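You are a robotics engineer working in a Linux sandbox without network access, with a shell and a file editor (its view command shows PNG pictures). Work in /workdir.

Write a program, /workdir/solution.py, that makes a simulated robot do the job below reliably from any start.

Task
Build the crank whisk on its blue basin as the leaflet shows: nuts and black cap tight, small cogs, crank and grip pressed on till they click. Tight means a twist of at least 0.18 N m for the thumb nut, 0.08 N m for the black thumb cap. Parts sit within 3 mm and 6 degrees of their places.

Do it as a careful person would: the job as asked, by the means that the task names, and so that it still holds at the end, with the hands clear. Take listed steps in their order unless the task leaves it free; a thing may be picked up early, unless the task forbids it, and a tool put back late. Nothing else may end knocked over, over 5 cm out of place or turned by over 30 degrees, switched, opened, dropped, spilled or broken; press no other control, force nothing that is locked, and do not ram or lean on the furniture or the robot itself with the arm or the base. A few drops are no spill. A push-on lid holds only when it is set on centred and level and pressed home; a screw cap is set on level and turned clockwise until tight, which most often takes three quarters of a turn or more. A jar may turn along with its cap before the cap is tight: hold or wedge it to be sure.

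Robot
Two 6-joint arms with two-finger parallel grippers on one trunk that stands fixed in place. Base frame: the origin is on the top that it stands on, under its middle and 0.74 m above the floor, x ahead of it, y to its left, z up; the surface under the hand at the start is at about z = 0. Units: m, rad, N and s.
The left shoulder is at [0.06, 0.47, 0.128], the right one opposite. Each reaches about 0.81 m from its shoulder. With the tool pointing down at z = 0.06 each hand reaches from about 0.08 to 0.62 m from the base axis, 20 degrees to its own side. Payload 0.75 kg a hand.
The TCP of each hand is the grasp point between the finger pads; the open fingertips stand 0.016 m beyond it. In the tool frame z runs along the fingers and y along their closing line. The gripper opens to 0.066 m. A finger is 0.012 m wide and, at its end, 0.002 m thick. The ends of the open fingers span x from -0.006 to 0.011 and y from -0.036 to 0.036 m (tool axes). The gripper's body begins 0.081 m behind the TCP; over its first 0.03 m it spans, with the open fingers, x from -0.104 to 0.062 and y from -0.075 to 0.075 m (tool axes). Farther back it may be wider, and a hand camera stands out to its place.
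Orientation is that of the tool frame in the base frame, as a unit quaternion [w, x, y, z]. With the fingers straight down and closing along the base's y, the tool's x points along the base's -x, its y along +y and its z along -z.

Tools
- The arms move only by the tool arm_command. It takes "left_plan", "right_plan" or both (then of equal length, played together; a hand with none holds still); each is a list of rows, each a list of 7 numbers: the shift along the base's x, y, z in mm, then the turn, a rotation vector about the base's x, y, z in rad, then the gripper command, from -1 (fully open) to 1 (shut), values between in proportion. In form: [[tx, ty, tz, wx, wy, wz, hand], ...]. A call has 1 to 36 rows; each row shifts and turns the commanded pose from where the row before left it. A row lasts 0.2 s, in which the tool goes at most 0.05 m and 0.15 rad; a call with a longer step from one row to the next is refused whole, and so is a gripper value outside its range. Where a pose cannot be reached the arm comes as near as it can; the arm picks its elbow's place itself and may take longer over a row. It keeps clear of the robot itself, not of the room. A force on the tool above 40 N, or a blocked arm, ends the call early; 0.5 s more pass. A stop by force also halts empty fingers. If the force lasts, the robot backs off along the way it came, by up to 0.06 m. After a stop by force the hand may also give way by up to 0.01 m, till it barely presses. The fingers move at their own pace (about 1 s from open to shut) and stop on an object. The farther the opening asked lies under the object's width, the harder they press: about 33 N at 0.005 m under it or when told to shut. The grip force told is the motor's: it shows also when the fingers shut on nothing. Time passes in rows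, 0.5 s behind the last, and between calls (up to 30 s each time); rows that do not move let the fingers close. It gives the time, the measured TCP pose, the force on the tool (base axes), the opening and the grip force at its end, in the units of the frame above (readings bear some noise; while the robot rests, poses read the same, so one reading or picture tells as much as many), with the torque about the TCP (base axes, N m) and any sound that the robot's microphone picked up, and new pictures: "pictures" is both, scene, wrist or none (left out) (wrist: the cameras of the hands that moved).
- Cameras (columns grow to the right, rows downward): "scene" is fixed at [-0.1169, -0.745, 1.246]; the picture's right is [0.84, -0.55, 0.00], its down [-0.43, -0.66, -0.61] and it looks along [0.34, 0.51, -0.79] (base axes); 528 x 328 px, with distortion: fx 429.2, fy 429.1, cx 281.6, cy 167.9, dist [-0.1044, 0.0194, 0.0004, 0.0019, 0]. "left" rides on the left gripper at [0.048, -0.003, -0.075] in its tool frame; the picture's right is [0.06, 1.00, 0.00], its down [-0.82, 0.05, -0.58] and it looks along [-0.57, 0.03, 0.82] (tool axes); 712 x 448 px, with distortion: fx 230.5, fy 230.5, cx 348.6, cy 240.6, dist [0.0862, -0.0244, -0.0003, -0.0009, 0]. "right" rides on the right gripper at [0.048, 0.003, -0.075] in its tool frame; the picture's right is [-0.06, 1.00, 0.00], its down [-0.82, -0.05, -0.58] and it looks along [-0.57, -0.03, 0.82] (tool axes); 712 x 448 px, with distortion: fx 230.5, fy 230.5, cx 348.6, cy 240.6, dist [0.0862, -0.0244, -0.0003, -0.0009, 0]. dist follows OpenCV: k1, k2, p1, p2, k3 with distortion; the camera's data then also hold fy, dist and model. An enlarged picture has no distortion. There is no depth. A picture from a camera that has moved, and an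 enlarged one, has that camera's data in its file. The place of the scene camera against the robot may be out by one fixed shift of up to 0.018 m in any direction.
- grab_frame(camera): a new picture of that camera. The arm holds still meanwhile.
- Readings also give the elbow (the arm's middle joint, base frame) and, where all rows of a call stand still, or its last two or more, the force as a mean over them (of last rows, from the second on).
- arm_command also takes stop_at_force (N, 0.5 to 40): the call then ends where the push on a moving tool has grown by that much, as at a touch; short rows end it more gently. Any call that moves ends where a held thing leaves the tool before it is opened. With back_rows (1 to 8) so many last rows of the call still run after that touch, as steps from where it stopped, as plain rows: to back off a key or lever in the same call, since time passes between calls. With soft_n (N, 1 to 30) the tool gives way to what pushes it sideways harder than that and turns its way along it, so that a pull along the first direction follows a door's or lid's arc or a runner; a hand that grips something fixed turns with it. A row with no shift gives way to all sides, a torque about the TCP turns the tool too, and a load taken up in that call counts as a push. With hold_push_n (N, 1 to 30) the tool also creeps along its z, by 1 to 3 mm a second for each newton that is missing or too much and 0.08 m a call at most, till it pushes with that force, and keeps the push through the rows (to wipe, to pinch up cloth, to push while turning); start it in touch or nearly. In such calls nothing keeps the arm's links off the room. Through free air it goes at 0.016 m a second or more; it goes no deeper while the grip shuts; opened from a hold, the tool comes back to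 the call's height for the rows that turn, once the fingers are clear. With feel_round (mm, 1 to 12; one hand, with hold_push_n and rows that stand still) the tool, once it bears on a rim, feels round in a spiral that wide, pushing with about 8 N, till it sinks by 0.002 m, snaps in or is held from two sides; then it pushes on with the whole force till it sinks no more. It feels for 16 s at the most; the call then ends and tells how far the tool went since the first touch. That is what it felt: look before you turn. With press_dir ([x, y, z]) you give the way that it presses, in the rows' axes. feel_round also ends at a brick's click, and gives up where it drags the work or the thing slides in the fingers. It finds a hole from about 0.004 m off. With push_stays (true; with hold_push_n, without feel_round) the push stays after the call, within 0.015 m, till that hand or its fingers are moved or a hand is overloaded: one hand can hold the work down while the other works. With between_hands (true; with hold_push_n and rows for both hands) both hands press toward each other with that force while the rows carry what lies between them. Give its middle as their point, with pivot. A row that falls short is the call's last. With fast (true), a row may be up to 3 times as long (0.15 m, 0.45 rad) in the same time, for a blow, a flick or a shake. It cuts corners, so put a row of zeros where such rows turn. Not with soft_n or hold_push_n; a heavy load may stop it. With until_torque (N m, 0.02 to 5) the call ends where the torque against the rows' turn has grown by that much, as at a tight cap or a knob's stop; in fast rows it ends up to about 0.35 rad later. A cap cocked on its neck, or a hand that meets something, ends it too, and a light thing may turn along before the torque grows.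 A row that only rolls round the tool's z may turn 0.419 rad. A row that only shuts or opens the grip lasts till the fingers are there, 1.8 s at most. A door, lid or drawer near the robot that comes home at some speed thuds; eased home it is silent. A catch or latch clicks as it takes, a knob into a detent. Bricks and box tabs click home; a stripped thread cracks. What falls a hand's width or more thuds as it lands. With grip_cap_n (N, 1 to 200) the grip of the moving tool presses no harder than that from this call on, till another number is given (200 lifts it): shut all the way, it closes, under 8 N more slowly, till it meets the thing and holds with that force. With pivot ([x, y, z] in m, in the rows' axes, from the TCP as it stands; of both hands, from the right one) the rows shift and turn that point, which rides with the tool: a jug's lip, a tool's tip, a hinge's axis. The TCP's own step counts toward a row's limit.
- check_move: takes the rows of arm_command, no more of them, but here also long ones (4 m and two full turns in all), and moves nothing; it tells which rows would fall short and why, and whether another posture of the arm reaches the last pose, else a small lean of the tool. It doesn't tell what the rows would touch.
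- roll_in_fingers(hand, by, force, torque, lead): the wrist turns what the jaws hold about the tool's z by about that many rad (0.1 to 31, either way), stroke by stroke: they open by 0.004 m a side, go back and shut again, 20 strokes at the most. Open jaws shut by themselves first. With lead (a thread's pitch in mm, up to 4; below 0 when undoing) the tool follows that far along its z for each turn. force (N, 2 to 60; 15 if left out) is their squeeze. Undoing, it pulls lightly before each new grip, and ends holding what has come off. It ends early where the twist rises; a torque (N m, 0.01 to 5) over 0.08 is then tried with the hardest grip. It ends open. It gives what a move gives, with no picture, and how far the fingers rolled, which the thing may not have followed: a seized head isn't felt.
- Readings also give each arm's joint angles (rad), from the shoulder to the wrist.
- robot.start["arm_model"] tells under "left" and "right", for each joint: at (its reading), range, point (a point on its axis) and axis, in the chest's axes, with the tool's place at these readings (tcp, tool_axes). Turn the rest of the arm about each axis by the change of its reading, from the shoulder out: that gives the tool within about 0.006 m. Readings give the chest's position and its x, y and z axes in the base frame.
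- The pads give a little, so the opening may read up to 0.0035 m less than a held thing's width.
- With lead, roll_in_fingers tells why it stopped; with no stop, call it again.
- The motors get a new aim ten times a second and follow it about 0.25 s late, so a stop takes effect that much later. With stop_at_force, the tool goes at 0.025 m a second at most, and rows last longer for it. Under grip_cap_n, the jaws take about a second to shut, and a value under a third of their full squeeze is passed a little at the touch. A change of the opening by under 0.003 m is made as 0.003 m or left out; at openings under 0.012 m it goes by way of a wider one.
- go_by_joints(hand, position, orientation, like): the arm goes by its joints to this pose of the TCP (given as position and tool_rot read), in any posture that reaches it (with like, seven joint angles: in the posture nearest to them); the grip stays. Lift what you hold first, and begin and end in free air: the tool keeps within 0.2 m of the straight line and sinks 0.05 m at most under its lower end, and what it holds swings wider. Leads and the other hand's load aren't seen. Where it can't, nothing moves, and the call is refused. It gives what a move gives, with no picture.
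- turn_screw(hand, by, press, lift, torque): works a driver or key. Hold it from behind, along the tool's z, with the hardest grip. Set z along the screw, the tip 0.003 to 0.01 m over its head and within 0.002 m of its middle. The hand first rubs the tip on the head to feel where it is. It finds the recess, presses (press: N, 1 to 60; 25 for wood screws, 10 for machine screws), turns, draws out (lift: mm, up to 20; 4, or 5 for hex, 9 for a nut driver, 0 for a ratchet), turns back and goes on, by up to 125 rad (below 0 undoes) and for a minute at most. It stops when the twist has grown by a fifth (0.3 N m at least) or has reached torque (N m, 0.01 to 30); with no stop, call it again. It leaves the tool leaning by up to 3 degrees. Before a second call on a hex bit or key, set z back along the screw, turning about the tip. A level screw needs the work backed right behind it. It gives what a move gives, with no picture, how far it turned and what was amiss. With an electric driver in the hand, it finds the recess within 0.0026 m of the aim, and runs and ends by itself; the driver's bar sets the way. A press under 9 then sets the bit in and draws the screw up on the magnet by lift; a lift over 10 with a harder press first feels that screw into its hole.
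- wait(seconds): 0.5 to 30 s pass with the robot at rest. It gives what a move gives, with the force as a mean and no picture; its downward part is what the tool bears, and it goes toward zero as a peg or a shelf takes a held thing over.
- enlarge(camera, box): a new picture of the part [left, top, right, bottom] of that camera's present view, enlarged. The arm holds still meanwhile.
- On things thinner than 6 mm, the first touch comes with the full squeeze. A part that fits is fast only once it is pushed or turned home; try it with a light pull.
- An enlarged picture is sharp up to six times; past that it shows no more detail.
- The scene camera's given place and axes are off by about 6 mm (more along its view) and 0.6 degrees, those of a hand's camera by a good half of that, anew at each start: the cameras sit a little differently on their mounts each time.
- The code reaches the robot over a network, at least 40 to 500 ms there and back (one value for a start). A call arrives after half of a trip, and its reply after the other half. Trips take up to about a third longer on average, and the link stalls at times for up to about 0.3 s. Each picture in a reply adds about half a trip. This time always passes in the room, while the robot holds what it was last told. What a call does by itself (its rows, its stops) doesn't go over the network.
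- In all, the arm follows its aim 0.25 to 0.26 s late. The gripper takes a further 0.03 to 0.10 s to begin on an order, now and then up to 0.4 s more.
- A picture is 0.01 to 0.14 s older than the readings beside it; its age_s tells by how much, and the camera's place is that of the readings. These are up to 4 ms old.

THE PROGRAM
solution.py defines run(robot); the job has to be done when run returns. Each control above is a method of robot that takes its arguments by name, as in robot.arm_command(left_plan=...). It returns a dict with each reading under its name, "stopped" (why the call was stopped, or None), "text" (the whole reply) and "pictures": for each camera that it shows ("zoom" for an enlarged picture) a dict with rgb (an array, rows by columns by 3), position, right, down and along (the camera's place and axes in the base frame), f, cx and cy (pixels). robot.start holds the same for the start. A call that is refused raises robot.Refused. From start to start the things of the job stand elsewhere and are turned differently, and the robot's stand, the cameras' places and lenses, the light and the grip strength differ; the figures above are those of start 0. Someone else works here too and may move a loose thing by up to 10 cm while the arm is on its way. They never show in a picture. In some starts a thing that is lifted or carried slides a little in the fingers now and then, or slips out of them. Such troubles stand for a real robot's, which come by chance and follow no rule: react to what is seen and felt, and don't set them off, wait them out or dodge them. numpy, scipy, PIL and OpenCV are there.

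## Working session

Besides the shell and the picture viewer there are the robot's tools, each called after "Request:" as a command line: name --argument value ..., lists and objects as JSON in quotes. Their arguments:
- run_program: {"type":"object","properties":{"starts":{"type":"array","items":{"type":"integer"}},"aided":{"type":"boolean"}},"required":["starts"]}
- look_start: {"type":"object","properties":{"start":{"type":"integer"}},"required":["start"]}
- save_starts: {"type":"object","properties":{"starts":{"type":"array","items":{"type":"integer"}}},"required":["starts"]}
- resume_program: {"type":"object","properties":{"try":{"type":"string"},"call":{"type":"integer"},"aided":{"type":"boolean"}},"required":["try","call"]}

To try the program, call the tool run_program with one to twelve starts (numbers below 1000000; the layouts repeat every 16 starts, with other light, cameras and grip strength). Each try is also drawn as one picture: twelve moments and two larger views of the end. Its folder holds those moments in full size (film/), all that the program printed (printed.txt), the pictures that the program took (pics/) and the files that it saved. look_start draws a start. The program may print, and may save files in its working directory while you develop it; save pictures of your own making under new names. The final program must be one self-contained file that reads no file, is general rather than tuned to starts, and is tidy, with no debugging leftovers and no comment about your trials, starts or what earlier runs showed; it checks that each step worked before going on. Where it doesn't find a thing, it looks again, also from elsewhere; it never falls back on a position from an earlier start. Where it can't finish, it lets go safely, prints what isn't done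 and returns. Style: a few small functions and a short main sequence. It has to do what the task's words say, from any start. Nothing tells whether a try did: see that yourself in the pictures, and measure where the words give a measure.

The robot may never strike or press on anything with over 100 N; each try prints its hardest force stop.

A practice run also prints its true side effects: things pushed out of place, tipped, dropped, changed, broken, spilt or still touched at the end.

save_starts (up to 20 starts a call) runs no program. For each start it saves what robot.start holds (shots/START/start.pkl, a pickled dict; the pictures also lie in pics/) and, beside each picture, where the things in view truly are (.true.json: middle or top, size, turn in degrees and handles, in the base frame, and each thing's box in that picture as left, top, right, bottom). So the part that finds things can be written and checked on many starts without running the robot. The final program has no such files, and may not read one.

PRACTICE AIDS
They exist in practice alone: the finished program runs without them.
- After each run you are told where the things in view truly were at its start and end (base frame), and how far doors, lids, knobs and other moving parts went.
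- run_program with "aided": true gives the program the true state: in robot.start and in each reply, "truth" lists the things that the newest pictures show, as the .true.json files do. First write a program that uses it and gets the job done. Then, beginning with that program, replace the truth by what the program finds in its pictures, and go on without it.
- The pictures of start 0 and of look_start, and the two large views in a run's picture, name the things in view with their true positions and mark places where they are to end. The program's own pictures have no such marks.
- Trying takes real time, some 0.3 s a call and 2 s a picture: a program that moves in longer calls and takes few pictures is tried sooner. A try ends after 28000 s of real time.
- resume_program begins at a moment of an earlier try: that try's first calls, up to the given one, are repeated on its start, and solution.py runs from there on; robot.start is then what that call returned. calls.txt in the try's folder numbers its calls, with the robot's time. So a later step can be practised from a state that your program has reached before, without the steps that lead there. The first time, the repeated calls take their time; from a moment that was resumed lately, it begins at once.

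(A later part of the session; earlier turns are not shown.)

```bash
cd /workdir && cat dev/core.py dev/arm.py
```

```text
"""Lengths are in mm."""
import cv2
import numpy as np
from numpy.linalg import inv, norm
from scipy.spatial import ConvexHull
from scipy.spatial.transform import Rotation

X, Y, Z = np.eye(3)
from dbg import *  # DEV
cv2.setNumThreads(1)

class Failed(Exception):
    """A step that did not work."""

# ---------------------------------------------------------------- poses

def unit(v):
    return v / np.maximum(norm(v, axis=-1, keepdims=True), 1e-12)

def turn(rotvec):
    v = np.array(rotvec, float)
    return Rotation.from_rotvec(v.reshape(-1, 3)).as_matrix().reshape(v.shape + (3,))

def about(axis, angle):
    return turn(np.multiply.outer(angle, axis))

def pose(p=(0, 0, 0), R=np.eye(3)):
    T = np.zeros(np.broadcast_shapes(np.shape(p)[:-1], R.shape[:-2]) + (4, 4))
    T[..., :3, :3], T[..., :3, 3], T[..., 3, 3] = R, p, 1
    return T

def apply(T, P):
    return np.asarray(P) @ np.swapaxes(T[..., :3, :3], -1, -2) + (T[:, None, :3, 3] if T.ndim > 2 else T[:3, 3])

def nudge(T, step):
    """T shifted by step[:3] and turned about its own origin by step[3:]."""
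    return pose(T[..., :3, 3] + step[..., :3], turn(step[..., 3:]) @ T[..., :3, :3])

def raised(T, by):
    return pose(np.multiply.outer(by, Z)) @ T

def gap(A, B):
    """The step that nudges B to A."""
    R = A[..., :3, :3] @ np.swapaxes(B[..., :3, :3], -1, -2)
    twist = Rotation.from_matrix(R.reshape(-1, 3, 3)).as_rotvec().reshape(R.shape[:-1])
    return np.concatenate([A[..., :3, 3] - B[..., :3, 3], twist], -1)

def between(A, B, n):
    return nudge(A, np.linspace(0, gap(B, A), n))

# ---------------------------------------------------------------- shapes

def ring(r, z, x=0, y=0, n=32):
    a = np.arange(n) * 2 * np.pi / n
    return np.c_[x + r * np.cos(a), y + r * np.sin(a), np.full(n, z)]

def lathe(*profile, x=0, y=0, n=32):
    """Rings of a turned body; the profile (r, z) runs out, up and in."""
    return np.array([ring(r, z, x, y, n) for r, z in profile])

def prism(corners, z0, z1):
    edge = np.array(corners, float)
    middle = np.tile(edge.mean(0), (len(edge), 1))
    return np.array([np.c_[c, np.full(len(c), z)] for c, z in ((middle, z0), (edge, z0), (edge, z1), (middle, z1))])

def box(x0, x1, y0, y1, z0, z1):
    return prism([(x0, y0), (x1, y0), (x1, y1), (x0, y1)], z0, z1)

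def star(count, *marks):
    """Corners of a toothed wheel; marks are (part of the pitch, radius)."""
    return [r * about(Z, 2 * np.pi * (k + part) / count)[:2, 0] for k in range(count) for part, r in marks]

def hole(r, z, x=0, y=0, under=False):
    return lathe((r, z), (0, z), x=x, y=y)[::-1 if under else 1]

def wire(r, *bends):
    """A round wire through these points (x, z)."""
    P = np.array([(x, 0, z) for x, z in bends])
    out = np.cross(Y, unit(np.gradient(P, axis=0)))
    return P[:, None] + ring(r, 0, n=11)[:, :2] @ np.stack([out, np.tile(Y, (len(P), 1))], 1)

class Shape:
    """Bodies given as stacks of rings; keeps their faces and points along their edges."""
    def __init__(self, *bodies, spacing=1.5):
        quads, edges = [], []
        for g in bodies:
            nxt = np.roll(g, -1, 1)
            q = np.stack([g[:-1], nxt[:-1], nxt[1:], g[1:]], 2)
            n = unit(np.cross(q[:, :, 2] - q[:, :, 0], q[:, :, 3] - q[:, :, 1]))
            quads.append(np.concatenate([q, n[:, :, None]], 2).reshape(-1, 5, 3))
            rim = np.stack([g, nxt, np.r_[n[:1], n], np.r_[n, n[-1:]]], 2)
            side = np.stack([g[:-1], g[1:], np.roll(n, 1, 1), n], 2)
            open_end = np.zeros(rim.shape[:2], bool)
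            open_end[[0, -1]] = True
            for e, sharp in ((rim, open_end), (side, False)):
                sharp = sharp | ((e[:, :, 2] * e[:, :, 3]).sum(-1) < .8)
                edges.append(np.c_[e.reshape(-1, 12), sharp.ravel()])
        quads, edges = np.concatenate(quads), np.concatenate(edges)
        self.faces, self.normals = quads[:, :4], quads[:, 4]
        run = edges[:, 3:6] - edges[:, :3]
        ends = np.cumsum(norm(run, axis=1))
        marks = np.arange(spacing / 2, ends[-1], spacing)
        k = np.searchsorted(ends, marks)
        self.along = unit(run[k])
        self.points = edges[k, 3:6] - self.along * (ends[k] - marks)[:, None]
        self.n1, self.n2, self.sharp = edges[k, 6:9], edges[k, 9:12], edges[k, 12] > 0
        self.edge_of, self.raw, self.frac = k, edges, 1 - (ends[k] - marks) / norm(run[k], axis=1)  # DEV

    def hides(self, eye, P, margin=.7):
        """Which of the points P the shape hides from the eye."""
        Q = self.faces - eye
        height = (self.normals * Q[:, 0]).sum(1)
        front = height < 0
        Q, rays = Q[front], P - eye
        walls = np.cross(Q, np.roll(Q, -1, 1))
        inside = np.ones((len(P), len(Q)), bool)
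        for k in range(4):
            inside &= rays @ walls[:, k].T <= 1e-6
        short = rays * (1 - margin / norm(rays, axis=1, keepdims=True))
        return (inside & (short @ self.normals[front].T < height[front])).any(1)

    def outline(self, eye):
        """Indices of the points that lie on a contour or a crease that faces the eye."""
        to_eye = eye - self.points
        a, b = (to_eye * self.n1).sum(1) > 0, (to_eye * self.n2).sum(1) > 0
        return np.flatnonzero((a != b) | (self.sharp & a))

# ---------------------------------------------------------------- pictures

def pyramid(image):
    levels = [image]
    for _ in range(4):
        levels.append(cv2.pyrDown(levels[-1]))
    return levels

class View:
    """A picture without distortion, and the pose of its camera."""
    def __init__(self, rgb, f, centre, T, screens=()):
        self.rgb, self.f, self.centre, self.T, self.screens = rgb, f, np.array(centre), T, list(screens)
        log = np.log(rgb.astype(np.float32) + 12)
        mix = np.float32([[.33, .34, .33], [1, -1, 0], [.4, .4, -.8]])
        self.levels, self.grain = pyramid(cv2.transform(log, mix)), None

    def pixels(self, P):
        C = apply(inv(self.T), P)
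        return C[..., :2] / np.maximum(C[..., 2:], 1) * self.f + self.centre

    def inside(self, uv, margin=3):
        return ((uv > margin) & (uv < np.array(self.rgb.shape[1::-1]) - margin)).all(-1)

    def edges(self, shape, T, most=400):
        """Points and directions of the edges of the shape at T that show in this picture."""
        eye = apply(inv(T), self.T[:3, 3])
        k = shape.outline(eye)
        k = k[self.inside(self.pixels(apply(T, shape.points[k])))]
        length = np.cumsum(norm(np.cross(shape.along[k], unit(shape.points[k] - eye)), axis=1))
        k = k[np.diff(np.floor(length / max(1, len(k) / most / 2)), prepend=0) > 0]
        k = k[~shape.hides(eye, shape.points[k])]
        for other, at in self.screens:
            k = k[~other.hides(apply(inv(at), self.T[:3, 3]), apply(inv(at) @ T, shape.points[k]))]
        self.last_k = k  # DEV
        return apply(T, shape.points[k]), shape.along[k] @ T[:3, :3].T

    def match(self, P, D, level):
        """How well each set of edge points P with directions D lies along the picture's edges."""
        if not self.grain:
            gx, gy = (cv2.Sobel(self.levels[0], -1, *d, scale=.25) for d in ((1, 0), (0, 1)))
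            xx, yy, xy = (gx * gx).sum(2), (gy * gy).sum(2), (gx * gy).sum(2)
            self.grain = pyramid(np.dstack([yy - xx, -2 * xy]) / (xx + yy + .12 ** 2)[..., None])
        uv = self.pixels(P)
        u, v = np.moveaxis(unit(self.pixels(P + .1 * D) - uv), -1, 0)
        g = cv2.remap(self.grain[level], np.float32(uv / 2 ** level), None, cv2.INTER_LINEAR)
        return (g[..., 0] * (u * u - v * v) + g[..., 1] * 2 * u * v).mean(-1)

    def profile(self, P, D, level, reach):
        """Where edges lie across the model's edges, and how these offsets follow a shift of P.

        Gives offsets (pixels of that level), their strengths and the gradient of the offset."""
        uv, scale = self.pixels(P), 2 ** level
        along = unit(self.pixels(P + .1 * D) - uv)
        across = along[:, ::-1] * [1, -1]
        steps = np.arange(-reach - 2, reach + 3)
        line = uv[:, None] / scale + steps[:, None] * across[:, None]
        colour = sum(cv2.remap(self.levels[level], np.float32(line + t * along[:, None]), None,
                               cv2.INTER_LINEAR, borderMode=cv2.BORDER_REPLICATE) for t in (-3, -1.5, 0, 1.5, 3)) / 5
        g = norm(colour[:, 2:] - colour[:, :-2], axis=2)
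        before, here, after = g[:, :-2], g[:, 1:-1], g[:, 2:]
        peak = (here > before) & (here >= after)
        offsets = steps[2:-2] + peak * .5 * (after - before) / np.maximum(2 * here - before - after, 1e-6)
        strength = peak * here ** 2 / (here ** 2 + .08 ** 2)
        shift = np.stack([((self.pixels(P + .01 * e) - uv) * across).sum(1) for e in np.eye(3)], 1) * 100 / scale
        return offsets, strength, shift

def fit(shape, T, views, reach, prior=None, rounds=2):
    """Pose of the shape near T whose edges lie on those in the views.

    reach: how far off (mm) the edges may be at first. prior(T): residuals that the pose has to keep small.
    Gives the pose, the share of the edges found, and the information matrix of the pose."""
    scale = [v.f / norm(T[:3, 3] - v.T[:3, 3]) for v in views]
    top = max(0, min(4, int(np.ceil(np.log2(reach * max(scale) / 7)))))
    score, H = 0, np.zeros((6, 6))
    for level in [*range(top, 0, -1), *[0] * rounds]:
        rows = []
        for v, s in zip(views, scale):
            P, D = v.edges(shape, T)
            if len(P):
                offsets, strength, shift = v.profile(P, D, max(0, level - int(np.log2(max(scale) / s))), 7)
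                rows.append((offsets, strength, np.c_[shift, np.cross(P - T[:3, 3], shift)]))
        if not rows:
            return T, 0, H
        offsets, strength, J = map(np.concatenate, zip(*rows))
        r0, Jp = np.zeros(0), np.zeros((0, 6))
        if prior:
            r0 = prior(T)
            Jp = np.stack([(prior(nudge(T, e * 1e-4)) - r0) * 1e4 for e in np.eye(6)], 1)
        step = np.zeros(6)
        for width in (4, 3, 2.2, 1.6, 1.2, 1) if level == top else (2.5, 1.8, 1.3, 1, 1):
            for _ in range(2):
                w = strength * np.exp(-.5 * ((offsets - (J @ step)[:, None]) / width) ** 2)
                total = w.sum(1)
                target, trust = (w * offsets).sum(1) / (total + 1e-9), total / (total + .25) / 12
                H = J.T @ (J * trust[:, None])
                damp = np.diag([1e-3] * 3 + [3] * 3)
                step = np.linalg.solve(H + Jp.T @ Jp + damp, J.T @ (trust * target) - Jp.T @ r0)
        T, score = nudge(T, step), w.max(1).mean()
    return T, score, H
from core import *  # DEV

# ---------------------------------------------------------------- the arms

UPPER, BEND, FORE, HAND = 305.85, .196, 300., 199.7
LIMITS = np.array([[-2.6, -1.7, .42, -2.3, .3, -2.85], [2.6, 1.15, 2.82, 2.3, 2.05, 2.85]])
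PLAY = np.array([3.5, 17, 7, 4, 4, 5]) / 1000      # how far a moving joint trails its command
SAG = np.array([0, -18, 0, 0, -6, 0]) / 1000       # and how far the weight holds it off
DOWN = np.diag([-1., 1, -1])
OPEN = 66
FINGER_TIP = [(-26.2, -16.5, 17.1, 4.1, 20.45), (16.1, -1.2, 8.8, -.15, 1.37), (16.1, 3.8, 3.8, .6, .6)]
FINGER_HULL = [(-70, -33, 31, 6, 52), (-52, -27, 30, 5, 50), (-42, -23, 27, 4, 45), (-30, -19, 20, 3.4, 24),
               (16.8, -1.7, 9.4, -.7, 2), (16.8, 3.8, 3.8, .6, .6)]

def forward(q):
    """Tool pose, from the shoulder, at these joint angles."""
    q = np.moveaxis(q, -1, 0)
    upper, fore = about(Z, q[0]) @ about(Y, np.array([q[1] + BEND, q[1] + q[2]]))
    tool = fore @ about(Z, q[3]) @ about(Y, q[4]) @ about(Z, q[5])
    return pose(upper @ Z * UPPER + fore @ Z * FORE + tool @ Z * HAND, tool)

def inverse(T):
    """Joint angles for this tool pose; out of reach, those of the all but stretched arm."""
    x, y, z = np.moveaxis(T[..., :3, 3] - T[..., :3, 2] * HAND, -1, 0)
    d, waist, rise = np.minimum(norm([x, y, z], axis=0), 603), np.arctan2(y, x), np.arctan2(np.hypot(x, y), z)
    a, b = (np.arccos(np.clip((u * u + d * d - v * v) / (2 * u * d), -1, 1)) for u, v in ((UPPER, FORE), (FORE, UPPER)))
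    M = about(Y, -rise - b) @ about(Z, -waist) @ T[..., :3, :3]
    return np.stack([waist, rise - a - BEND, a + b + BEND, np.arctan2(M[..., 1, 2], M[..., 0, 2]),
                     np.arccos(np.clip(M[..., 2, 2], -1, 1)), np.arctan2(M[..., 2, 1], -M[..., 2, 0])], -1)

PARKED = inverse(pose([210, 0, 190], about(Y, -.15) @ DOWN))

def jaws(width, sections):
    """Rings of the two fingers, from sections (z, x0, x1, y0, y1) of one that is shut."""
    one = np.array([[(x0, y0, z), (x1, y0, z), (x1, y1, z), (x0, y1, z)] for z, x0, x1, y0, y1 in sections])
    one = one + Y * width / 2
    return one, (one * [1, -1, 1])[:, ::-1]

def camera_pose(picture):
    axes = np.array([picture['right'], picture['down'], picture['along']]).T
    return pose(1000 * np.array(picture['position']), Rotation.from_matrix(axes).as_matrix())

class Arm:
    """One arm with its hand camera. Poses are those in the room: the readings, corrected by what it has seen."""
    DOUBT = np.r_[50, 50, 10, .015, .015, .1, .01, .01, [.04] * 3, [4] * 3, [.007] * 3]

    def __init__(self, robot, side):
        self.robot, self.side = robot, side
        self.shoulder = pose(1000 * (np.array(robot.start['arm_model'][side]['point'][1]) + robot.start['chest position']))
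        self.pads = pose(Y * (-1.1 if side == 'left' else 1.1))       # the middle of the jaws in the tool frame
        self.lens = robot.start['pictures'][side]
        self.base, self.sightings = self.shoulder, []
        self.errors = np.zeros(17)                                    # of the base, five joints and the camera's mount
        self.grip, self.play, self.clicked = -1, np.zeros(6), False
        self.read(robot.start)
        self.order, self.sure = self.q + SAG, False                   # the joint angles that it was last told
        self.mount = inv(self.shoulder @ forward(self.q)) @ camera_pose(self.lens)

    def read(self, reply):
        w, x, y, z = reply[self.side + '_tool_rot']
        T = pose(1000 * np.array(reply[self.side + '_position']), Rotation.from_quat([x, y, z, w]).as_matrix())
        self.reply, self.q, self.width = reply, inverse(inv(self.shoulder) @ T), 1000 * reply[self.side + '_width']
        return reply

    def flange(self, q, errors):
        return nudge(self.base, errors[:6]) @ forward(q + np.r_[0, errors[6:11]])

    def tool(self, q=None):
        return self.flange(self.q if q is None else q, self.errors) @ self.pads

    def camera(self, q, errors):
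        return self.flange(q, errors) @ nudge(self.mount, errors[11:])

    def joints(self, T):
        return inverse(inv(nudge(self.base, self.errors[:6])) @ T @ inv(self.pads)) - np.r_[0, self.errors[6:11]]

    def heading(self, P):
        x, y = np.moveaxis(P - self.base[:3, 3] - self.errors[:3], -1, 0)[:2]
        return np.arctan2(y, x)

    def facing(self, P, distance, lean, swing=0., roll=0.):
        """Tool pose at which the camera sees P from that distance, clear of the fingers."""
        R = about(Z, self.heading(P) + swing) @ about(Y, -np.asarray(lean)) @ DOWN @ about(Z, roll + swing)
        return pose(P - R @ (self.mount[:3, 3] + distance * unit(Z - .1 * X)), R)

    def slack(self, T):
        """How far (rad) the joints stay from their limits at T."""
        q = self.joints(T)
        return np.minimum(q - LIMITS[0], LIMITS[1] - q).min(-1)

    def send(self, orders, **options):
        """Give the arm these joint angles, one a row. Tells whether it went through them all."""
        T = forward(np.array([self.order, *orders]))
        plan = [[*map(float, row), float(self.grip)] for row in gap(T[1:], T[:-1])]
        reply = self.read(self.robot.arm_command(**{self.side + '_plan': plan}, **options))
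        if extra(reply): log('    >>', reply['t'], extra(reply))  # DEV
        self.order = orders[-1]
        self.clicked |= 'click' in reply['text']
        if reply['stopped'] or 'out of reach' in reply['text'] or 'hold_push_n' in options:
            self.order, self.sure, self.play = self.q + SAG, False, np.zeros(6)
        return not reply['stopped']

    def relax(self):
        """Tell the arm to stand where it stands. That ends any push, and what it was last told is known again."""
        self.order, self.sure, self.play = np.clip(self.q + SAG, *LIMITS + [[-.1], [.1]]), True, np.zeros(6)
        T = self.shoulder @ forward(self.order)
        self.read(self.robot.go_by_joints(hand=self.side, position=(T[:3, 3] / 1000).tolist(),
                                          orientation=np.roll(Rotation.from_matrix(T[:3, :3]).as_quat(), 1).tolist()))
        log('    relax', (self.order - self.q) * 1000, extra(self.reply))  # DEV

    def stay(self, rows=1, **options):
        return self.send([self.order] * rows, **options)

    def follow(self, path, speed=1., **options):
        """Go through these joint angles, each joint led by its play. Tells whether it went unhindered."""
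        if not self.sure:
            self.relax()
        orders, reached = [self.order], self.q
        for q in path:
            moves = abs(q - reached) > .0012
            step, play = (q - reached) * moves, np.where(moves, np.sign(q - reached), self.play)
            orders += [*np.linspace(orders[-1], orders[-1] + step + PLAY * (play - self.play), int(abs(step).max() / .1) + 2)[1:]]
            reached, self.play = reached + step, play
        orders = np.array(orders)
        steps = gap(forward(orders[1:]), forward(orders[:-1]))
        most = .135 if np.ptp(orders[:, :5], axis=0).any() else .4
        rows = np.r_[0, np.cumsum(np.maximum(norm(steps[:, :3], axis=1) / 44, norm(steps[:, 3:], axis=1) / most) + 1e-6)]
        marks = np.linspace(0, rows[-1], int(rows[-1] / speed) + 2)[1:]
        orders = np.stack([np.interp(marks, rows, joint) for joint in orders.T], 1)
        return all(self.send(orders[k:k + 36], **options) for k in range(0, len(orders), 36))

    def slide(self, T, speed=.5, **options):
        """Go straight to T."""
        n = int(norm(gap(T, self.tool()) * [1, 1, 1, 200, 200, 200]) / 25) + 2
        return self.follow(self.joints(between(self.tool(), T, n)[1:]), speed, **options)

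    def park(self):
        self.follow(np.linspace(self.q, PARKED, 8))

    def set_jaws(self, width):
        self.grip = 1 - 2 * min(width, OPEN) / OPEN
        self.stay()

    def look(self, P, screens=()):
        """An enlarged picture that holds the points P."""
        C = apply(inv(self.camera(self.q, self.errors)), P)
        ray = C[:, :2] / np.maximum(C[:, 2:], 1)
        r2 = np.minimum((ray ** 2).sum(1, keepdims=True), 2)
        k1, k2 = self.lens['dist'][:2]
        uv = ray * (1 + k1 * r2 + k2 * r2 ** 2) * self.lens['f'] + [self.lens['cx'], self.lens['cy']]
        full = np.array(self.lens['rgb'].shape[1::-1])
        low, high = np.clip([uv.min(0), uv.max(0)], 0, full)
        size = full * np.clip(((high - low) / full).max(), 1 / 6, 1)
        corner = np.clip((low + high - size) / 2, 0, full - size)
        picture = self.robot.enlarge(camera=self.side, box=np.r_[corner, corner + size].astype(int).tolist())['pictures']['zoom']
        self.q = inverse(inv(self.shoulder) @ camera_pose(picture) @ inv(self.mount))
        view = View(picture['rgb'], picture['f'], (picture['cx'], picture['cy']), self.camera(self.q, self.errors),
                    [(Shape(*jaws(self.width, FINGER_HULL), spacing=20), self.tool()), *screens])
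        view.q = self.q
        return view

    def calibrate(self, view, seen, known, H):
        """Learn from a view in which a thing seems to be at `seen` and is at `known` (None: it is the fingers)."""
        noise = np.diag(np.r_[[.3] * 3, [.002] * 3] ** 2)
        weight = np.linalg.cholesky(inv(inv(H + np.diag([1e-4] * 3 + [1] * 3)) + noise)).T
        self.sightings.append((view.q, view.T, seen, self.pads if known is None else known, weight, known is None))
        q, eyes, seen, known, weight, in_hand = map(np.array, zip(*self.sightings))

        def misfit(errors):
            things = np.where(in_hand[:, None, None], self.flange(q, errors) @ known, known)
            off = gap(eyes @ inv(self.camera(q, errors)) @ things, seen)
            return np.r_[(weight @ off[..., None]).ravel(), errors / self.DOUBT]

        for _ in range(3):
            r = misfit(self.errors)
            J = np.stack([misfit(self.errors + e * 1e-3) - r for e in np.diag(self.DOUBT)], 1) * 1e3
            trust = np.r_[np.repeat(1 / (1 + (r[:-17].reshape(-1, 6) ** 2).mean(1) / 25), 6), np.ones(17)]
            self.errors = self.errors - self.DOUBT * np.linalg.solve(J.T @ (J * trust[:, None]), J.T @ (r * trust))
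        self.last_misfit = np.sqrt((r[:-17].reshape(-1, 6) ** 2).mean(1))  # DEV
```

```bash
cd /workdir && cat dev/parts.py dev/move.py
```

```text
from arm import *  # DEV

# ---------------------------------------------------------------- the things
# The room's frame: its origin is on the table under the basin, x leads away from the robot, y along the basin's ears.

BOARD_TOP, RIM, STUD, PEG = 12, 95.5, 97, 34
BOARD = box(-165, 165, -460.5, 460.5, 0, 11.4)
LEAFLET = np.array([(175 + 85 * s, y, 275 * s) for s in np.linspace(0, 1, 20) for y in np.arange(-510, -45, 15)])
ANY_WAY = np.radians(np.arange(0, 360, 15))

class Kind:
    """A kind of part, in its own frame: the origin is at its foot, and z is up once it is in its place.

    folds: how often its look repeats in a turn. ways: the turns about z in which it fits its place.
    holds: (point, width, directions of the jaws) where it can be taken.
    on, seats: the part that it goes on, and its places there.
    heights: over its seat, where it is clear of all, where its fit gets narrow, and where it comes to rest by itself."""
    def __init__(self, name, bodies, folds=1, ways=(0,), holds=(), on=None, seats=(), heights=(0, 0, 0), clicks=False, torque=0):
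        self.name, self.bodies, self.folds, self.ways, self.holds = name, bodies, folds, np.array(ways), holds
        self.on, self.seats, self.clicks, self.torque = on, seats, clicks, torque
        self.clear, self.narrow, self.rest = heights
        corners = np.concatenate([b.reshape(-1, 3) for b in bodies])
        self.middle = (corners.min(0) + corners.max(0)) / 2
        self.radius = norm(corners - self.middle, axis=1).max()
        self.shape = Shape(*bodies, spacing=.5 + self.radius / 120)
        cells = np.unique(np.round(self.shape.points / (3 + self.radius / 40)), axis=0, return_index=True)[1]
        self.dots = self.shape.points[cells]

def teeth(count, root, tip):
    return prism(star(count, (-.26, root), (-.105, tip), (.105, tip), (.26, root)), 0, 10)

def segment(r, chord):
    a = np.linspace(-1, 1, 13) * np.arccos(chord / r)
    return np.c_[r * np.cos(a), r * np.sin(a)]

def at_both_ends(*bodies):
    return [b * [side, side, 1] for b in bodies for side in (1, -1)]

def pair(y, z):
    return [pose([0, y, z]), pose([0, -y, z])]

BASIN = Kind('basin', [
    lathe((66.4, 0), (66.4, 6), (71, 6.2), (74.35, 23), (77.85, 95.8), (73.4, 95.8), (70.8, 25), (67.1, 12), (0, 12), n=64),
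    *at_both_ends(box(-19.9, 19.9, 74, 112.7, 85.3, 94.6), lathe((3, 94.6), (3, 119), (2.4, 119.8), (0, 119.8), y=STUD, n=16))], 2)
BEATER = Kind('beater', [
    lathe((4.4, 3), (4.4, 1), (5.4, 0), (8, 0), (8, 24), (5, 29), (5, 61.7), (7.5, 61.7), (7.5, 69.7), (5, 69.7),
          (5, 93.3), (4, 93.3), (4, 108.4), (2, 112), (0, 112), n=24),
    *(wire(.9, (7, 5.6), (17, 8), (24.45, 14.8), (27.5, 26.5), (25.55, 40.5), (18, 54.7), (6.5, 66.3)) @ about(Z, a)
      for a in ANY_WAY[::3])],
    8, ANY_WAY, [(Z * 84, 10, ANY_WAY)], BASIN, pair(PEG, 12), (100, 22, 0))
BRIDGE = Kind('bridge', [
    box(-28.1, 28.1, -112.1, 112.1, 0, 10.1), lathe((4.9, 10), (4.9, 62.7), (2.9, 62.7), (2.9, 72), (1.5, 74), (0, 74), n=16),
    *at_both_ends(box(-27.9, 27.9, 59.8, 63.4, 10, 14.5), hole(3.45, 10.1, y=STUD), hole(5.4, 10.1, y=PEG))],
    2, (0, np.pi), [(Z * 40, 10, ANY_WAY)], BASIN, [pose(Z * RIM)], (45, 26, 0))
NUT = Kind('thumb nut', [
    prism(star(18, (0, 14), (.5, 13.3)), 5.6, 15.5), lathe((4.4, 0), (6.5, 0), (7, .5), (7, 5.6)), hole(3.3, 15.5)],
    18, ANY_WAY, [(Z * 10.5, 28, ANY_WAY)], BRIDGE, pair(STUD, 10), (28, 14.5, 6), torque=.18)
COG = Kind('small cog', [
    teeth(14, 12.35, 15.35), lathe((9.5, 10), (9.5, 19.4), (8.9, 20), (4.35, 20), (4.35, 10)), hole(5.35, 0, under=True)],
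    14, ANY_WAY, [(Z * 17, 19, ANY_WAY)], BRIDGE, pair(PEG, 10.5), (32, 17, 5), clicks=True)
DRIVE = Kind('drive cog', [
    teeth(20, 18.4, 21.3), lathe((11, 10), (11, 39.4), (10.4, 40), (8, 40), (8, 50), (6.85, 52), (5.45, 52), (5.45, 10))],
    20, ANY_WAY, [(Z * 31, 22, ANY_WAY)], BRIDGE, [pose(Z * 10)], (78, 53, 0))
HOUSING = Kind('housing', [box(-27.9, 27.9, -58, 58, 0, 27.8), hole(11.9, 27.8)],
               2, (0, np.pi), [(Z * 18, 56, (np.pi / 2, -np.pi / 2))], BRIDGE, [pose(Z * 10)], (78, 15, 0))
CRANK = Kind('crank', [
    lathe((8.4, 0), (14, 0), (14, 10.8), (8.4, 10.8), (8.4, 0)), box(12, 63.4, -7.8, 7.8, .3, 8.3),
    lathe((4, 8.3), (4, 27.2), (2.5, 29.7), (0, 29.7), x=54.7, n=16)],
    1, (0,), [(Z * 7, 28, np.radians([-30, -15, 0, 15, 30, 150, 165, 180, 195, 210]))],
    BRIDGE, [pose(Z * 50, about(Z, -np.pi / 2))], (38, 12, 5), clicks=True)
GRIP = Kind('grip', [
    lathe((4.4, 6), (4.4, .6), (5, 0), (10.3, 0), (11, .7), (11, 22), (13.4, 25.9), (13.5, 29.5), (12.9, 31.9), (9.5, 35.3), (0, 37.3))],
    1, ANY_WAY, [(Z * 16, 24, ANY_WAY)], CRANK, [pose([54.7, 0, 8.5])], (35, 21, 5), clicks=True)
CAP = Kind('thumb cap', [prism(star(12, (0, 13.6), (.25, 13.1), (.5, 12.5), (.75, 13.1)), 0, 16.4)],
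           12, ANY_WAY, [(Z * 10, 26, ANY_WAY)], BRIDGE, [pose(Z * 63)], (25, 11, 5), torque=.08)
GUARD = Kind('guard', [prism(segment(78.5, 29), 7, 10.1), prism(segment(70, 29.9), 0, 7), box(46, 57, -15, 15, 10.1, 27.2)],
             1, (0,), [((51.5, 0, 21), 11, (np.pi / 2, -np.pi / 2)), ((51.5, 0, 21), 30, (0, np.pi))],
             BASIN, [pose([side, 0, RIM - 7], about(Z, a)) for side, a in ((1, 0), (-1, np.pi))], (32, 7, 0))
STEPS = [BEATER, BRIDGE, NUT, COG, DRIVE, HOUSING, CRANK, GRIP, CAP, GUARD]
BENCH = Shape(BOARD, *(body + Z * BOARD_TOP for body in BASIN.bodies), spacing=2.5)

class Part:
    """A part and where it was last seen."""
    def __init__(self, kind, T, seat=None):
        self.kind, self.T, self.seat = kind, T, seat

    @property
    def middle(self):
        return apply(self.T, self.kind.middle)

    @property
    def dots(self):
        return apply(self.T, self.kind.dots)
from parts import *  # DEV

# ---------------------------------------------------------------- keeping clear

HAND_BODY = [box(-36, 36, -80, 80, -120, -76), box(30, 68, -20, 20, -110, -67),
             box(-109, -25, -35, 35, -165, -103), box(-38, 38, -38, 38, -240, -115)]
FINGER = [(-81, -29, 29, 6, 28), (-55, -29, 29, 6, 28), (-26, -17, 21, 3.5, 21), (16.3, -1.4, 9, -.2, 2), (16.3, 3, 4, .5, 1)]

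def floor(P):
    return BOARD_TOP * (abs(P[..., :2]) < [167, 462]).all(-1)

class Hull:
    """Convex bodies that ride with the tool."""
    def __init__(self, *bodies):
        self.corners = np.concatenate([b.reshape(-1, 3) for b in bodies])
        self.planes = [np.float32(np.unique(ConvexHull(b.reshape(-1, 3)).equations.round(3), axis=0)) for b in bodies]

    def clearance(self, T, cloud):
        """Distance from the table and from the points of the cloud, at each of the tool poses T."""
        corners = apply(T, self.corners)
        free = (corners[..., 2] - floor(corners)).min(-1)
        for k, back in enumerate(np.float32(inv(T))):
            P = cloud[((cloud > corners[k].min(0) - 25) & (cloud < corners[k].max(0) + 25)).all(1)]
            P = back[:, :3] @ P.T + back[:, 3:]
            free[k] = min(free[k], *((planes @ P).max(0).min(initial=25) for planes in self.planes))
        return free

def hand(width, *load):
    return Hull(*HAND_BODY, *jaws(width, FINGER), *load)

def robot_body(arms):
    """Points on the arms' pedestals and on the mast between them."""
    feet = [nudge(arm.base, arm.errors[:6])[:3, 3] * [1, 1, 0] for arm in arms]
    pedestal = [(112, 15), (112, 35), (112, 55), (92, 65), *((74, z) for z in range(70, 200, 20))]
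    mast = [ring(58, z, -60 - max(0, z - 100) * .4, 0, 20) for z in range(15, 330, 20)]
    return np.concatenate([*(lathe(*pedestal, n=36) + foot for foot in feet)]).reshape(-1, 3), np.concatenate(mast) + np.mean(feet, 0)

def travel(arm, T, cloud, hull=None):
    """Go to T by the lowest way that keeps clear: up, across and down."""
    hull = hull or hand(arm.width)
    for _ in range(3):
        ways = []
        for height in np.arange(min(T[2, 3], arm.tool()[2, 3]), 365, 25):
            up, down = (arm.joints(raised(A, np.linspace(0, max(0, height - A[2, 3]), 6))) for A in (arm.tool(), T))
            path = np.clip(np.r_[up[1:-1], np.linspace(up[-1], down[-1], 20), down[-2::-1]], *LIMITS)
            away = np.minimum(*(norm(gap(arm.tool(path), A) * [1, 1, .3, 150, 150, 150], axis=1) for A in (arm.tool(), T)))
            ways.append(((hull.clearance(arm.tool(path), cloud) - np.minimum(away / 2, 20)).min(), path))
            if ways[-1][0] > 0:
                break
        spare, path = max(ways, key=lambda way: way[0])
        log('  travel', T[:3, 3], 'spare', spare, 'top', arm.tool(path)[:, 2, 3].max())  # DEV
        if spare < -14:
            raise Failed('no way is clear')
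        if arm.follow(path[:-5]) and arm.follow(path[-5:], .7) and norm(gap(arm.tool(), arm.tool(path[-1]))[:3]) < 20:
            return
    raise Failed('the arm was held up on its way')
```

```bash
cd /workdir && cat dev/see.py dev/work.py dev/aided.py dev/sol_aided.py
```

```text
from move import *  # DEV

# ---------------------------------------------------------------- finding the basin

def grid(reach, step):
    axis = np.arange(-int(reach / step), int(reach / step) + 1) * step
    return np.stack(np.meshgrid(axis, axis, 0), -1).reshape(-1, 3)

def cube(middle, reach):
    return middle + reach * np.r_[np.eye(3), -np.eye(3)]

def best_few(places, scores, n, apart):
    """Indices of the highest scores whose places lie apart."""
    chosen, scores = [], scores.copy()
    while len(chosen) < n and scores.max() > -np.inf:
        chosen.append(scores.argmax())
        scores[norm(places - places[chosen[-1]], axis=1) < apart] = -np.inf
    return chosen

def near(T0, mm, rad):
    return lambda T: gap(T, T0) / np.repeat([mm, rad], 3)

def best_fit(shape, starts, views, reach, prior=None):
    return max((fit(shape, T, views, reach, prior) for T in starts), key=lambda found: found[1])

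def spot_bench(view, middle):
    """The best fit of basin and board in a view, anywhere round that middle."""
    rim, shifts = ring(76, BOARD_TOP + RIM, n=48), middle + grid(250, 5)
    scores = view.match(rim + shifts[:, None], np.cross(Z, rim), 2)
    starts = []
    for k in best_few(shifts, scores, 4, 25):
        turned = pose(shifts[k], about(Z, np.radians(np.arange(-90, 90, 3))))
        P, D = view.edges(BENCH, turned[30])
        moves = turned @ inv(turned[30])
        T = raised(turned[view.match(apply(moves, P), D @ np.swapaxes(moves[:, :3, :3], 1, 2), 3).argmax()], BOARD_TOP)
        starts.append(raised(fit(BASIN.shape, T, [view], 12, near(T, 30, .06))[0], -BOARD_TOP))
    return best_fit(BENCH, starts, [view], 12)

def sight_bench(arm, reach):
    view = arm.look(BENCH.points)
    starts = [raised(fit(BASIN.shape, pose(Z * BOARD_TOP), [view], reach, near(pose(Z * BOARD_TOP), reach, .04))[0], -BOARD_TOP), pose()]
    seen, score, H = best_fit(BENCH, starts, [view], reach, near(pose(), reach, reach / 300))
    log('sight', arm.side, round(score, 2), gap(seen, pose()) * [1, 1, 1, 57, 57, 57]); keep(view, [(BENCH, seen)], 'sight')  # DEV
    if score > .5:
        arm.calibrate(view, seen, pose(), H)

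def sight_fingers(arm):
    arm.set_jaws(30)
    arm.stay(2)
    fingers, T = Shape(*jaws(arm.width, FINGER_TIP), spacing=.7), arm.tool()
    view = arm.look(apply(T, fingers.points))
    view.screens = []
    seen = best_fit(fingers, T @ pose(cube(0, 3)), [view], 5, near(T, 5, .02))[0]
    seen, score, H = fit(fingers, seen, [view], 1, near(T, 5, .02))
    log('fingers', arm.side, round(score, 2), gap(inv(T) @ seen, pose()) * [1, 1, 1, 57, 57, 57]); keep(view, [(fingers, seen)], 'fingers')  # DEV
    if score > .5:
        arm.calibrate(view, seen, None, H)
    arm.grip = -1

def get_bearings(arm):
    """Find the basin, and learn from views of it how the arm's readings are off."""
    for middle in ([320, 0, 0], [320, 200, 0], [320, -200, 0], [200, 0, 0]):
        arm.follow(np.linspace(arm.q, arm.joints(arm.facing(middle + 80 * Z, 330, .55)), 8))
        view = arm.look(middle + grid(300, 150))
        seen, score, H = spot_bench(view, np.array(middle))
        log('bench', score, seen[:3, 3]); keep(view, [(BENCH, seen)], 'bench')  # DEV
        if score > .55:
            break
    else:
        raise Failed('the basin is not to be seen')
    level = pose(seen[:3, 3] * [1, 1, 0], about(Z, np.arctan2(seen[1, 0], seen[0, 0])))
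    arm.base, view.T = inv(level) @ arm.base, inv(level) @ view.T
    arm.calibrate(view, inv(level) @ seen, pose(), np.kron(np.eye(2), level[:3, :3].T) @ H @ np.kron(np.eye(2), level[:3, :3]))
    own = np.sign(arm.base[1, 3])
    for k, (x, y, lean, swing, roll) in enumerate((
            (0, 0, .5, 0, .9), (0, 0, .75, .4, -.2), (0, 0, .6, -.5, 0), (0, 0, .5, 0, -1.2), (-60, 120, .1, 0, -.4),
            (-60, 120, .5, -.9, .8), (-100, 150, .15, 0, 1.3), (-100, 170, .1, 0, 0), (0, 0, .4, 0, 0))):
        T = arm.facing(np.array([x, y * own, 60]), 290, lean, swing * own, roll * own)
        arm.follow(np.linspace(arm.q, np.clip(arm.joints(T), *LIMITS), 8))
        sight_bench(arm, 20 if len(arm.sightings) < 4 else 8)
        if k in (4, 7):
            sight_fingers(arm)
    log('errors', arm.errors[:3], np.degrees(arm.errors[3:11]), arm.errors[11:14], np.degrees(arm.errors[14:]), arm.last_misfit)  # DEV
from see import *  # DEV

# ---------------------------------------------------------------- the work place

SEEN = .42      # the share of a part's edges that has to show where it is taken to be

class Shop:
    """The arms, and all that they know of the room."""
    def __init__(self, robot):
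        self.arms = [Arm(robot, side) for side in ('left', 'right')]
        self.basin = Part(BASIN, pose(Z * BOARD_TOP), pose())
        self.parts = [self.basin]

    def cloud(self, but=None):
        return np.float32(np.concatenate([LEAFLET, *robot_body(self.arms), *(p.dots for p in self.parts if p is not but)]))

    def fitted(self, kind=None):
        return [p for p in self.parts if p.seat is not None and kind in (None, p.kind)]

    def screens(self, part):
        return [(p.kind.shape, p.T) for p in self.parts
                if p is not part and norm(p.middle - part.middle) < p.kind.radius + part.kind.radius + 40]

def observe(shop, arm, part, reach, tilt=.1):
    """Look at a part near its last pose. Gives its pose and the share of its edges that were seen."""
    kind = part.kind
    view = arm.look(np.r_[part.dots[::5], cube(part.middle, max(kind.radius * (kind.radius < 40) + reach + 4, 30))], shop.screens(part))
    starts = part.T @ pose(R=about(Z, np.arange(3 if kind.folds > 2 else 1) * 2 * np.pi / 3 / kind.folds))
    prior = lambda T: np.r_[(apply(T, kind.middle) - part.middle) / reach, (T[:3, 2] - part.T[:3, 2]) / tilt]
    T, score, _ = best_fit(kind.shape, starts, [view], reach, prior)
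    T, score, H = fit(kind.shape, T, [view], 1, prior)
    log('  see', kind.name, round(score, 2), 'at', T[:3, 3], 'moved', gap(T, part.T) * [1, 1, 1, 57, 57, 57], 'sd', np.sqrt(np.diag(inv(H + 1e-6 * np.eye(6))))[:3], truth_of(arm, kind, T)); keep(view, [(kind.shape, T)], kind.name.split()[-1])  # DEV
    return T, score

# ---------------------------------------------------------------- choosing a grasp

PAD = np.array([2.5, 0, 11])        # the point of the jaws that holds a part
ROOM = 7                            # kept free at either side of it while they come

def grasps(kind):
    """Tool poses in the part's frame, the part's width between the jaws, and the tool's lean from its axis."""
    found = [(pose(point, about(Z, way) @ about(Y, lean) @ DOWN) @ pose(-PAD), width, lean)
             for point, width, ways in kind.holds for way in ways for lean in np.radians(np.arange(-120, 121, 7.5))]
    return map(np.array, zip(*found))

def strain(arm, T):
    """How awkward these tool poses are for the arm."""
    q = arm.joints(T)
    slack = np.minimum(q - LIMITS[0], LIMITS[1] - q)
    lean = np.arccos(np.clip(-T[..., 2, 2], -1, 1))
    return (np.maximum(2.5 - slack / [.1, .1, .22, .1, .15, .1], 0) ** 2).sum(-1) + .08 * q[..., 5] ** 2 + 2 * lean ** 2 + 1e3 * (slack.min(-1) < .02)

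def squeeze(T, widths, cloud, wanted):
    """How tight it is round the hand at the wanted ones of these tool poses."""
    cost = np.full(wanted.shape, 1e3)
    for width in np.unique(widths):
        chosen = wanted & (widths == width)
        if chosen.any():
            _, first, back = np.unique(T[chosen].round(2) + 0., axis=0, return_index=True, return_inverse=True)
            free = hand(min(width, OPEN)).clearance(T[chosen][first], cloud)[back.ravel()]
            cost[chosen] = np.maximum(3 - free / 2, 0) ** 2 + 1e3 * (free < -2.5)
    return cost

def choose(shop, part, goals, lift, arms, chance=0.):
    """The easiest way to bring the part to one of the goals: cost, arm, grasp, width and the goal's index."""
    G, widths, leans = grasps(part.kind)
    take, put, options = part.T @ G, goals[:, None] @ G, []
    for arm in arms:
        first = np.maximum(strain(arm, take), strain(arm, take @ pose(Z * -35))) + 2 * leans ** 2
        first += squeeze(take, widths + 2 * ROOM, shop.cloud(), first < 40)
        k = np.flatnonzero(first < 40)
        if len(k):
            cost = first[k] + np.maximum(strain(arm, put[:, k]), strain(arm, raised(put[:, k], lift)))
            cost += squeeze(put[:, k], widths[k] + 8, shop.cloud(part), cost < min(cost.min() + 25, 100))
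            cost += np.random.exponential(1, cost.shape) * chance
            goal, j = np.unravel_index(cost.argmin(), cost.shape)
            options.append((cost.min(), arm, G[k[j]], widths[k[j]], goal))
    return min(options, key=lambda option: option[0], default=(np.inf, None, None, None, None))
from act import *
def aided_parts(shop, robot):
    STATE['room'] = room_frame(robot.start['truth']); Ri = inv(STATE['room']); a0 = np.arctan2(Ri[1, 0], Ri[0, 0])
    for t in robot.start['truth']:
        for kind in STEPS:
            if KNAME[kind.name] == t['name']:
                c = apply(Ri, np.array(t['centre']) * 1000); yaw = np.radians(t['yaw']) + a0 + (np.pi / 2 if kind in (BRIDGE, HOUSING, GUARD) else 0)
                R = about(Z, yaw) @ about(Y, np.radians(t['tilt']))
                p = Part(kind, pose(c - R @ kind.middle, R)); p.t = t; shop.parts.append(p)
def view_pose(shop, arm, P, distance):
    rng = np.random.default_rng(0); N = 300; lean = rng.uniform(0, 1.1, N); sw = rng.uniform(-1.5, 1.5, N)
    T = arm.facing(P, distance, lean, sw, -sw); c = strain(arm, T) + sw ** 2; k = np.argsort(c)[:40]
    c = c[k] + np.maximum(20 - hand(OPEN).clearance(T[k], shop.cloud()), 0)
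    return T[k[c.argmin()]]
def aided_orient(shop, part):
    kind, t = part.kind, part.t
    if t['tilt'] < 5 and kind not in (GUARD, CRANK): return
    arm = shop.arms[int(part.middle[1] < 0)]; c = part.middle
    travel(arm, view_pose(shop, arm, c, 200), shop.cloud())
    v = arm.look(cube(c, kind.radius + 10), shop.screens(part))
    yaw = np.arctan2(part.T[1, 0], part.T[0, 0]) if t['tilt'] < 5 else np.radians(t['yaw'])
    if t['tilt'] < 5: Rs = about(Z, yaw + np.array([0, np.pi]))
    elif len(kind.ways) > 2: Rs = about(Z, ANY_WAY) @ about(Y, np.radians(t['tilt']))
    else: Rs = np.array([about(Z, a) @ about(Y, np.radians(t['tilt'])) @ about(Z, yaw - a + b) for a in ANY_WAY[::2] for b in ANY_WAY[::6]])
    res = []
    for R in Rs:
        T = pose(c - R @ kind.middle, R); res.append(fit(kind.shape, T, [v], 4, lambda A: np.r_[(apply(A, kind.middle) - c) / 1.5, gap(A, T)[3:] / .15], 1))
    part.T, score, _ = max(res, key=lambda f: f[1]); log('orient', kind.name, score, part.T[:3, 2], t['yaw'], t['tilt']); keep(v, [(kind.shape, part.T)], 'orient')
def begin(robot):
    shop = restore(robot, Shop, Arm, Part, [BASIN] + STEPS)
    if shop: return shop
    shop = Shop(Spy(robot))
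    for a in shop.arms: a.park()
    for a in shop.arms[::-1]:
        get_bearings(a); a.park()
    aided_parts(shop, robot)
    for p in shop.parts[1:]:
        aided_orient(shop, p)
    for a in shop.arms: rest(shop, a)
    checkpoint(shop, 'begun')
    return shop
import sys; sys.path.insert(0,'/workdir/dev')
from aided import *
def run(robot):
    shop = begin(robot)
    for kind in STEPS:
        for seat in kind.seats:
            if not any(np.allclose(p.seat, seat) for p in shop.fitted(kind)):
                part = min((p for p in shop.parts if p.kind is kind and p.seat is None), key=lambda p: norm(p.middle - seat[:3, 3]))
                mount(shop, part, seat)
                checkpoint(shop, 'done ' + kind.name)
        for part in shop.fitted(kind):
            if kind.torque and not hasattr(part, 'tight'):
                tighten(shop, part); part.tight = True
                checkpoint(shop, 'tight ' + kind.name)
    for a in shop.arms: rest(shop, a)
```

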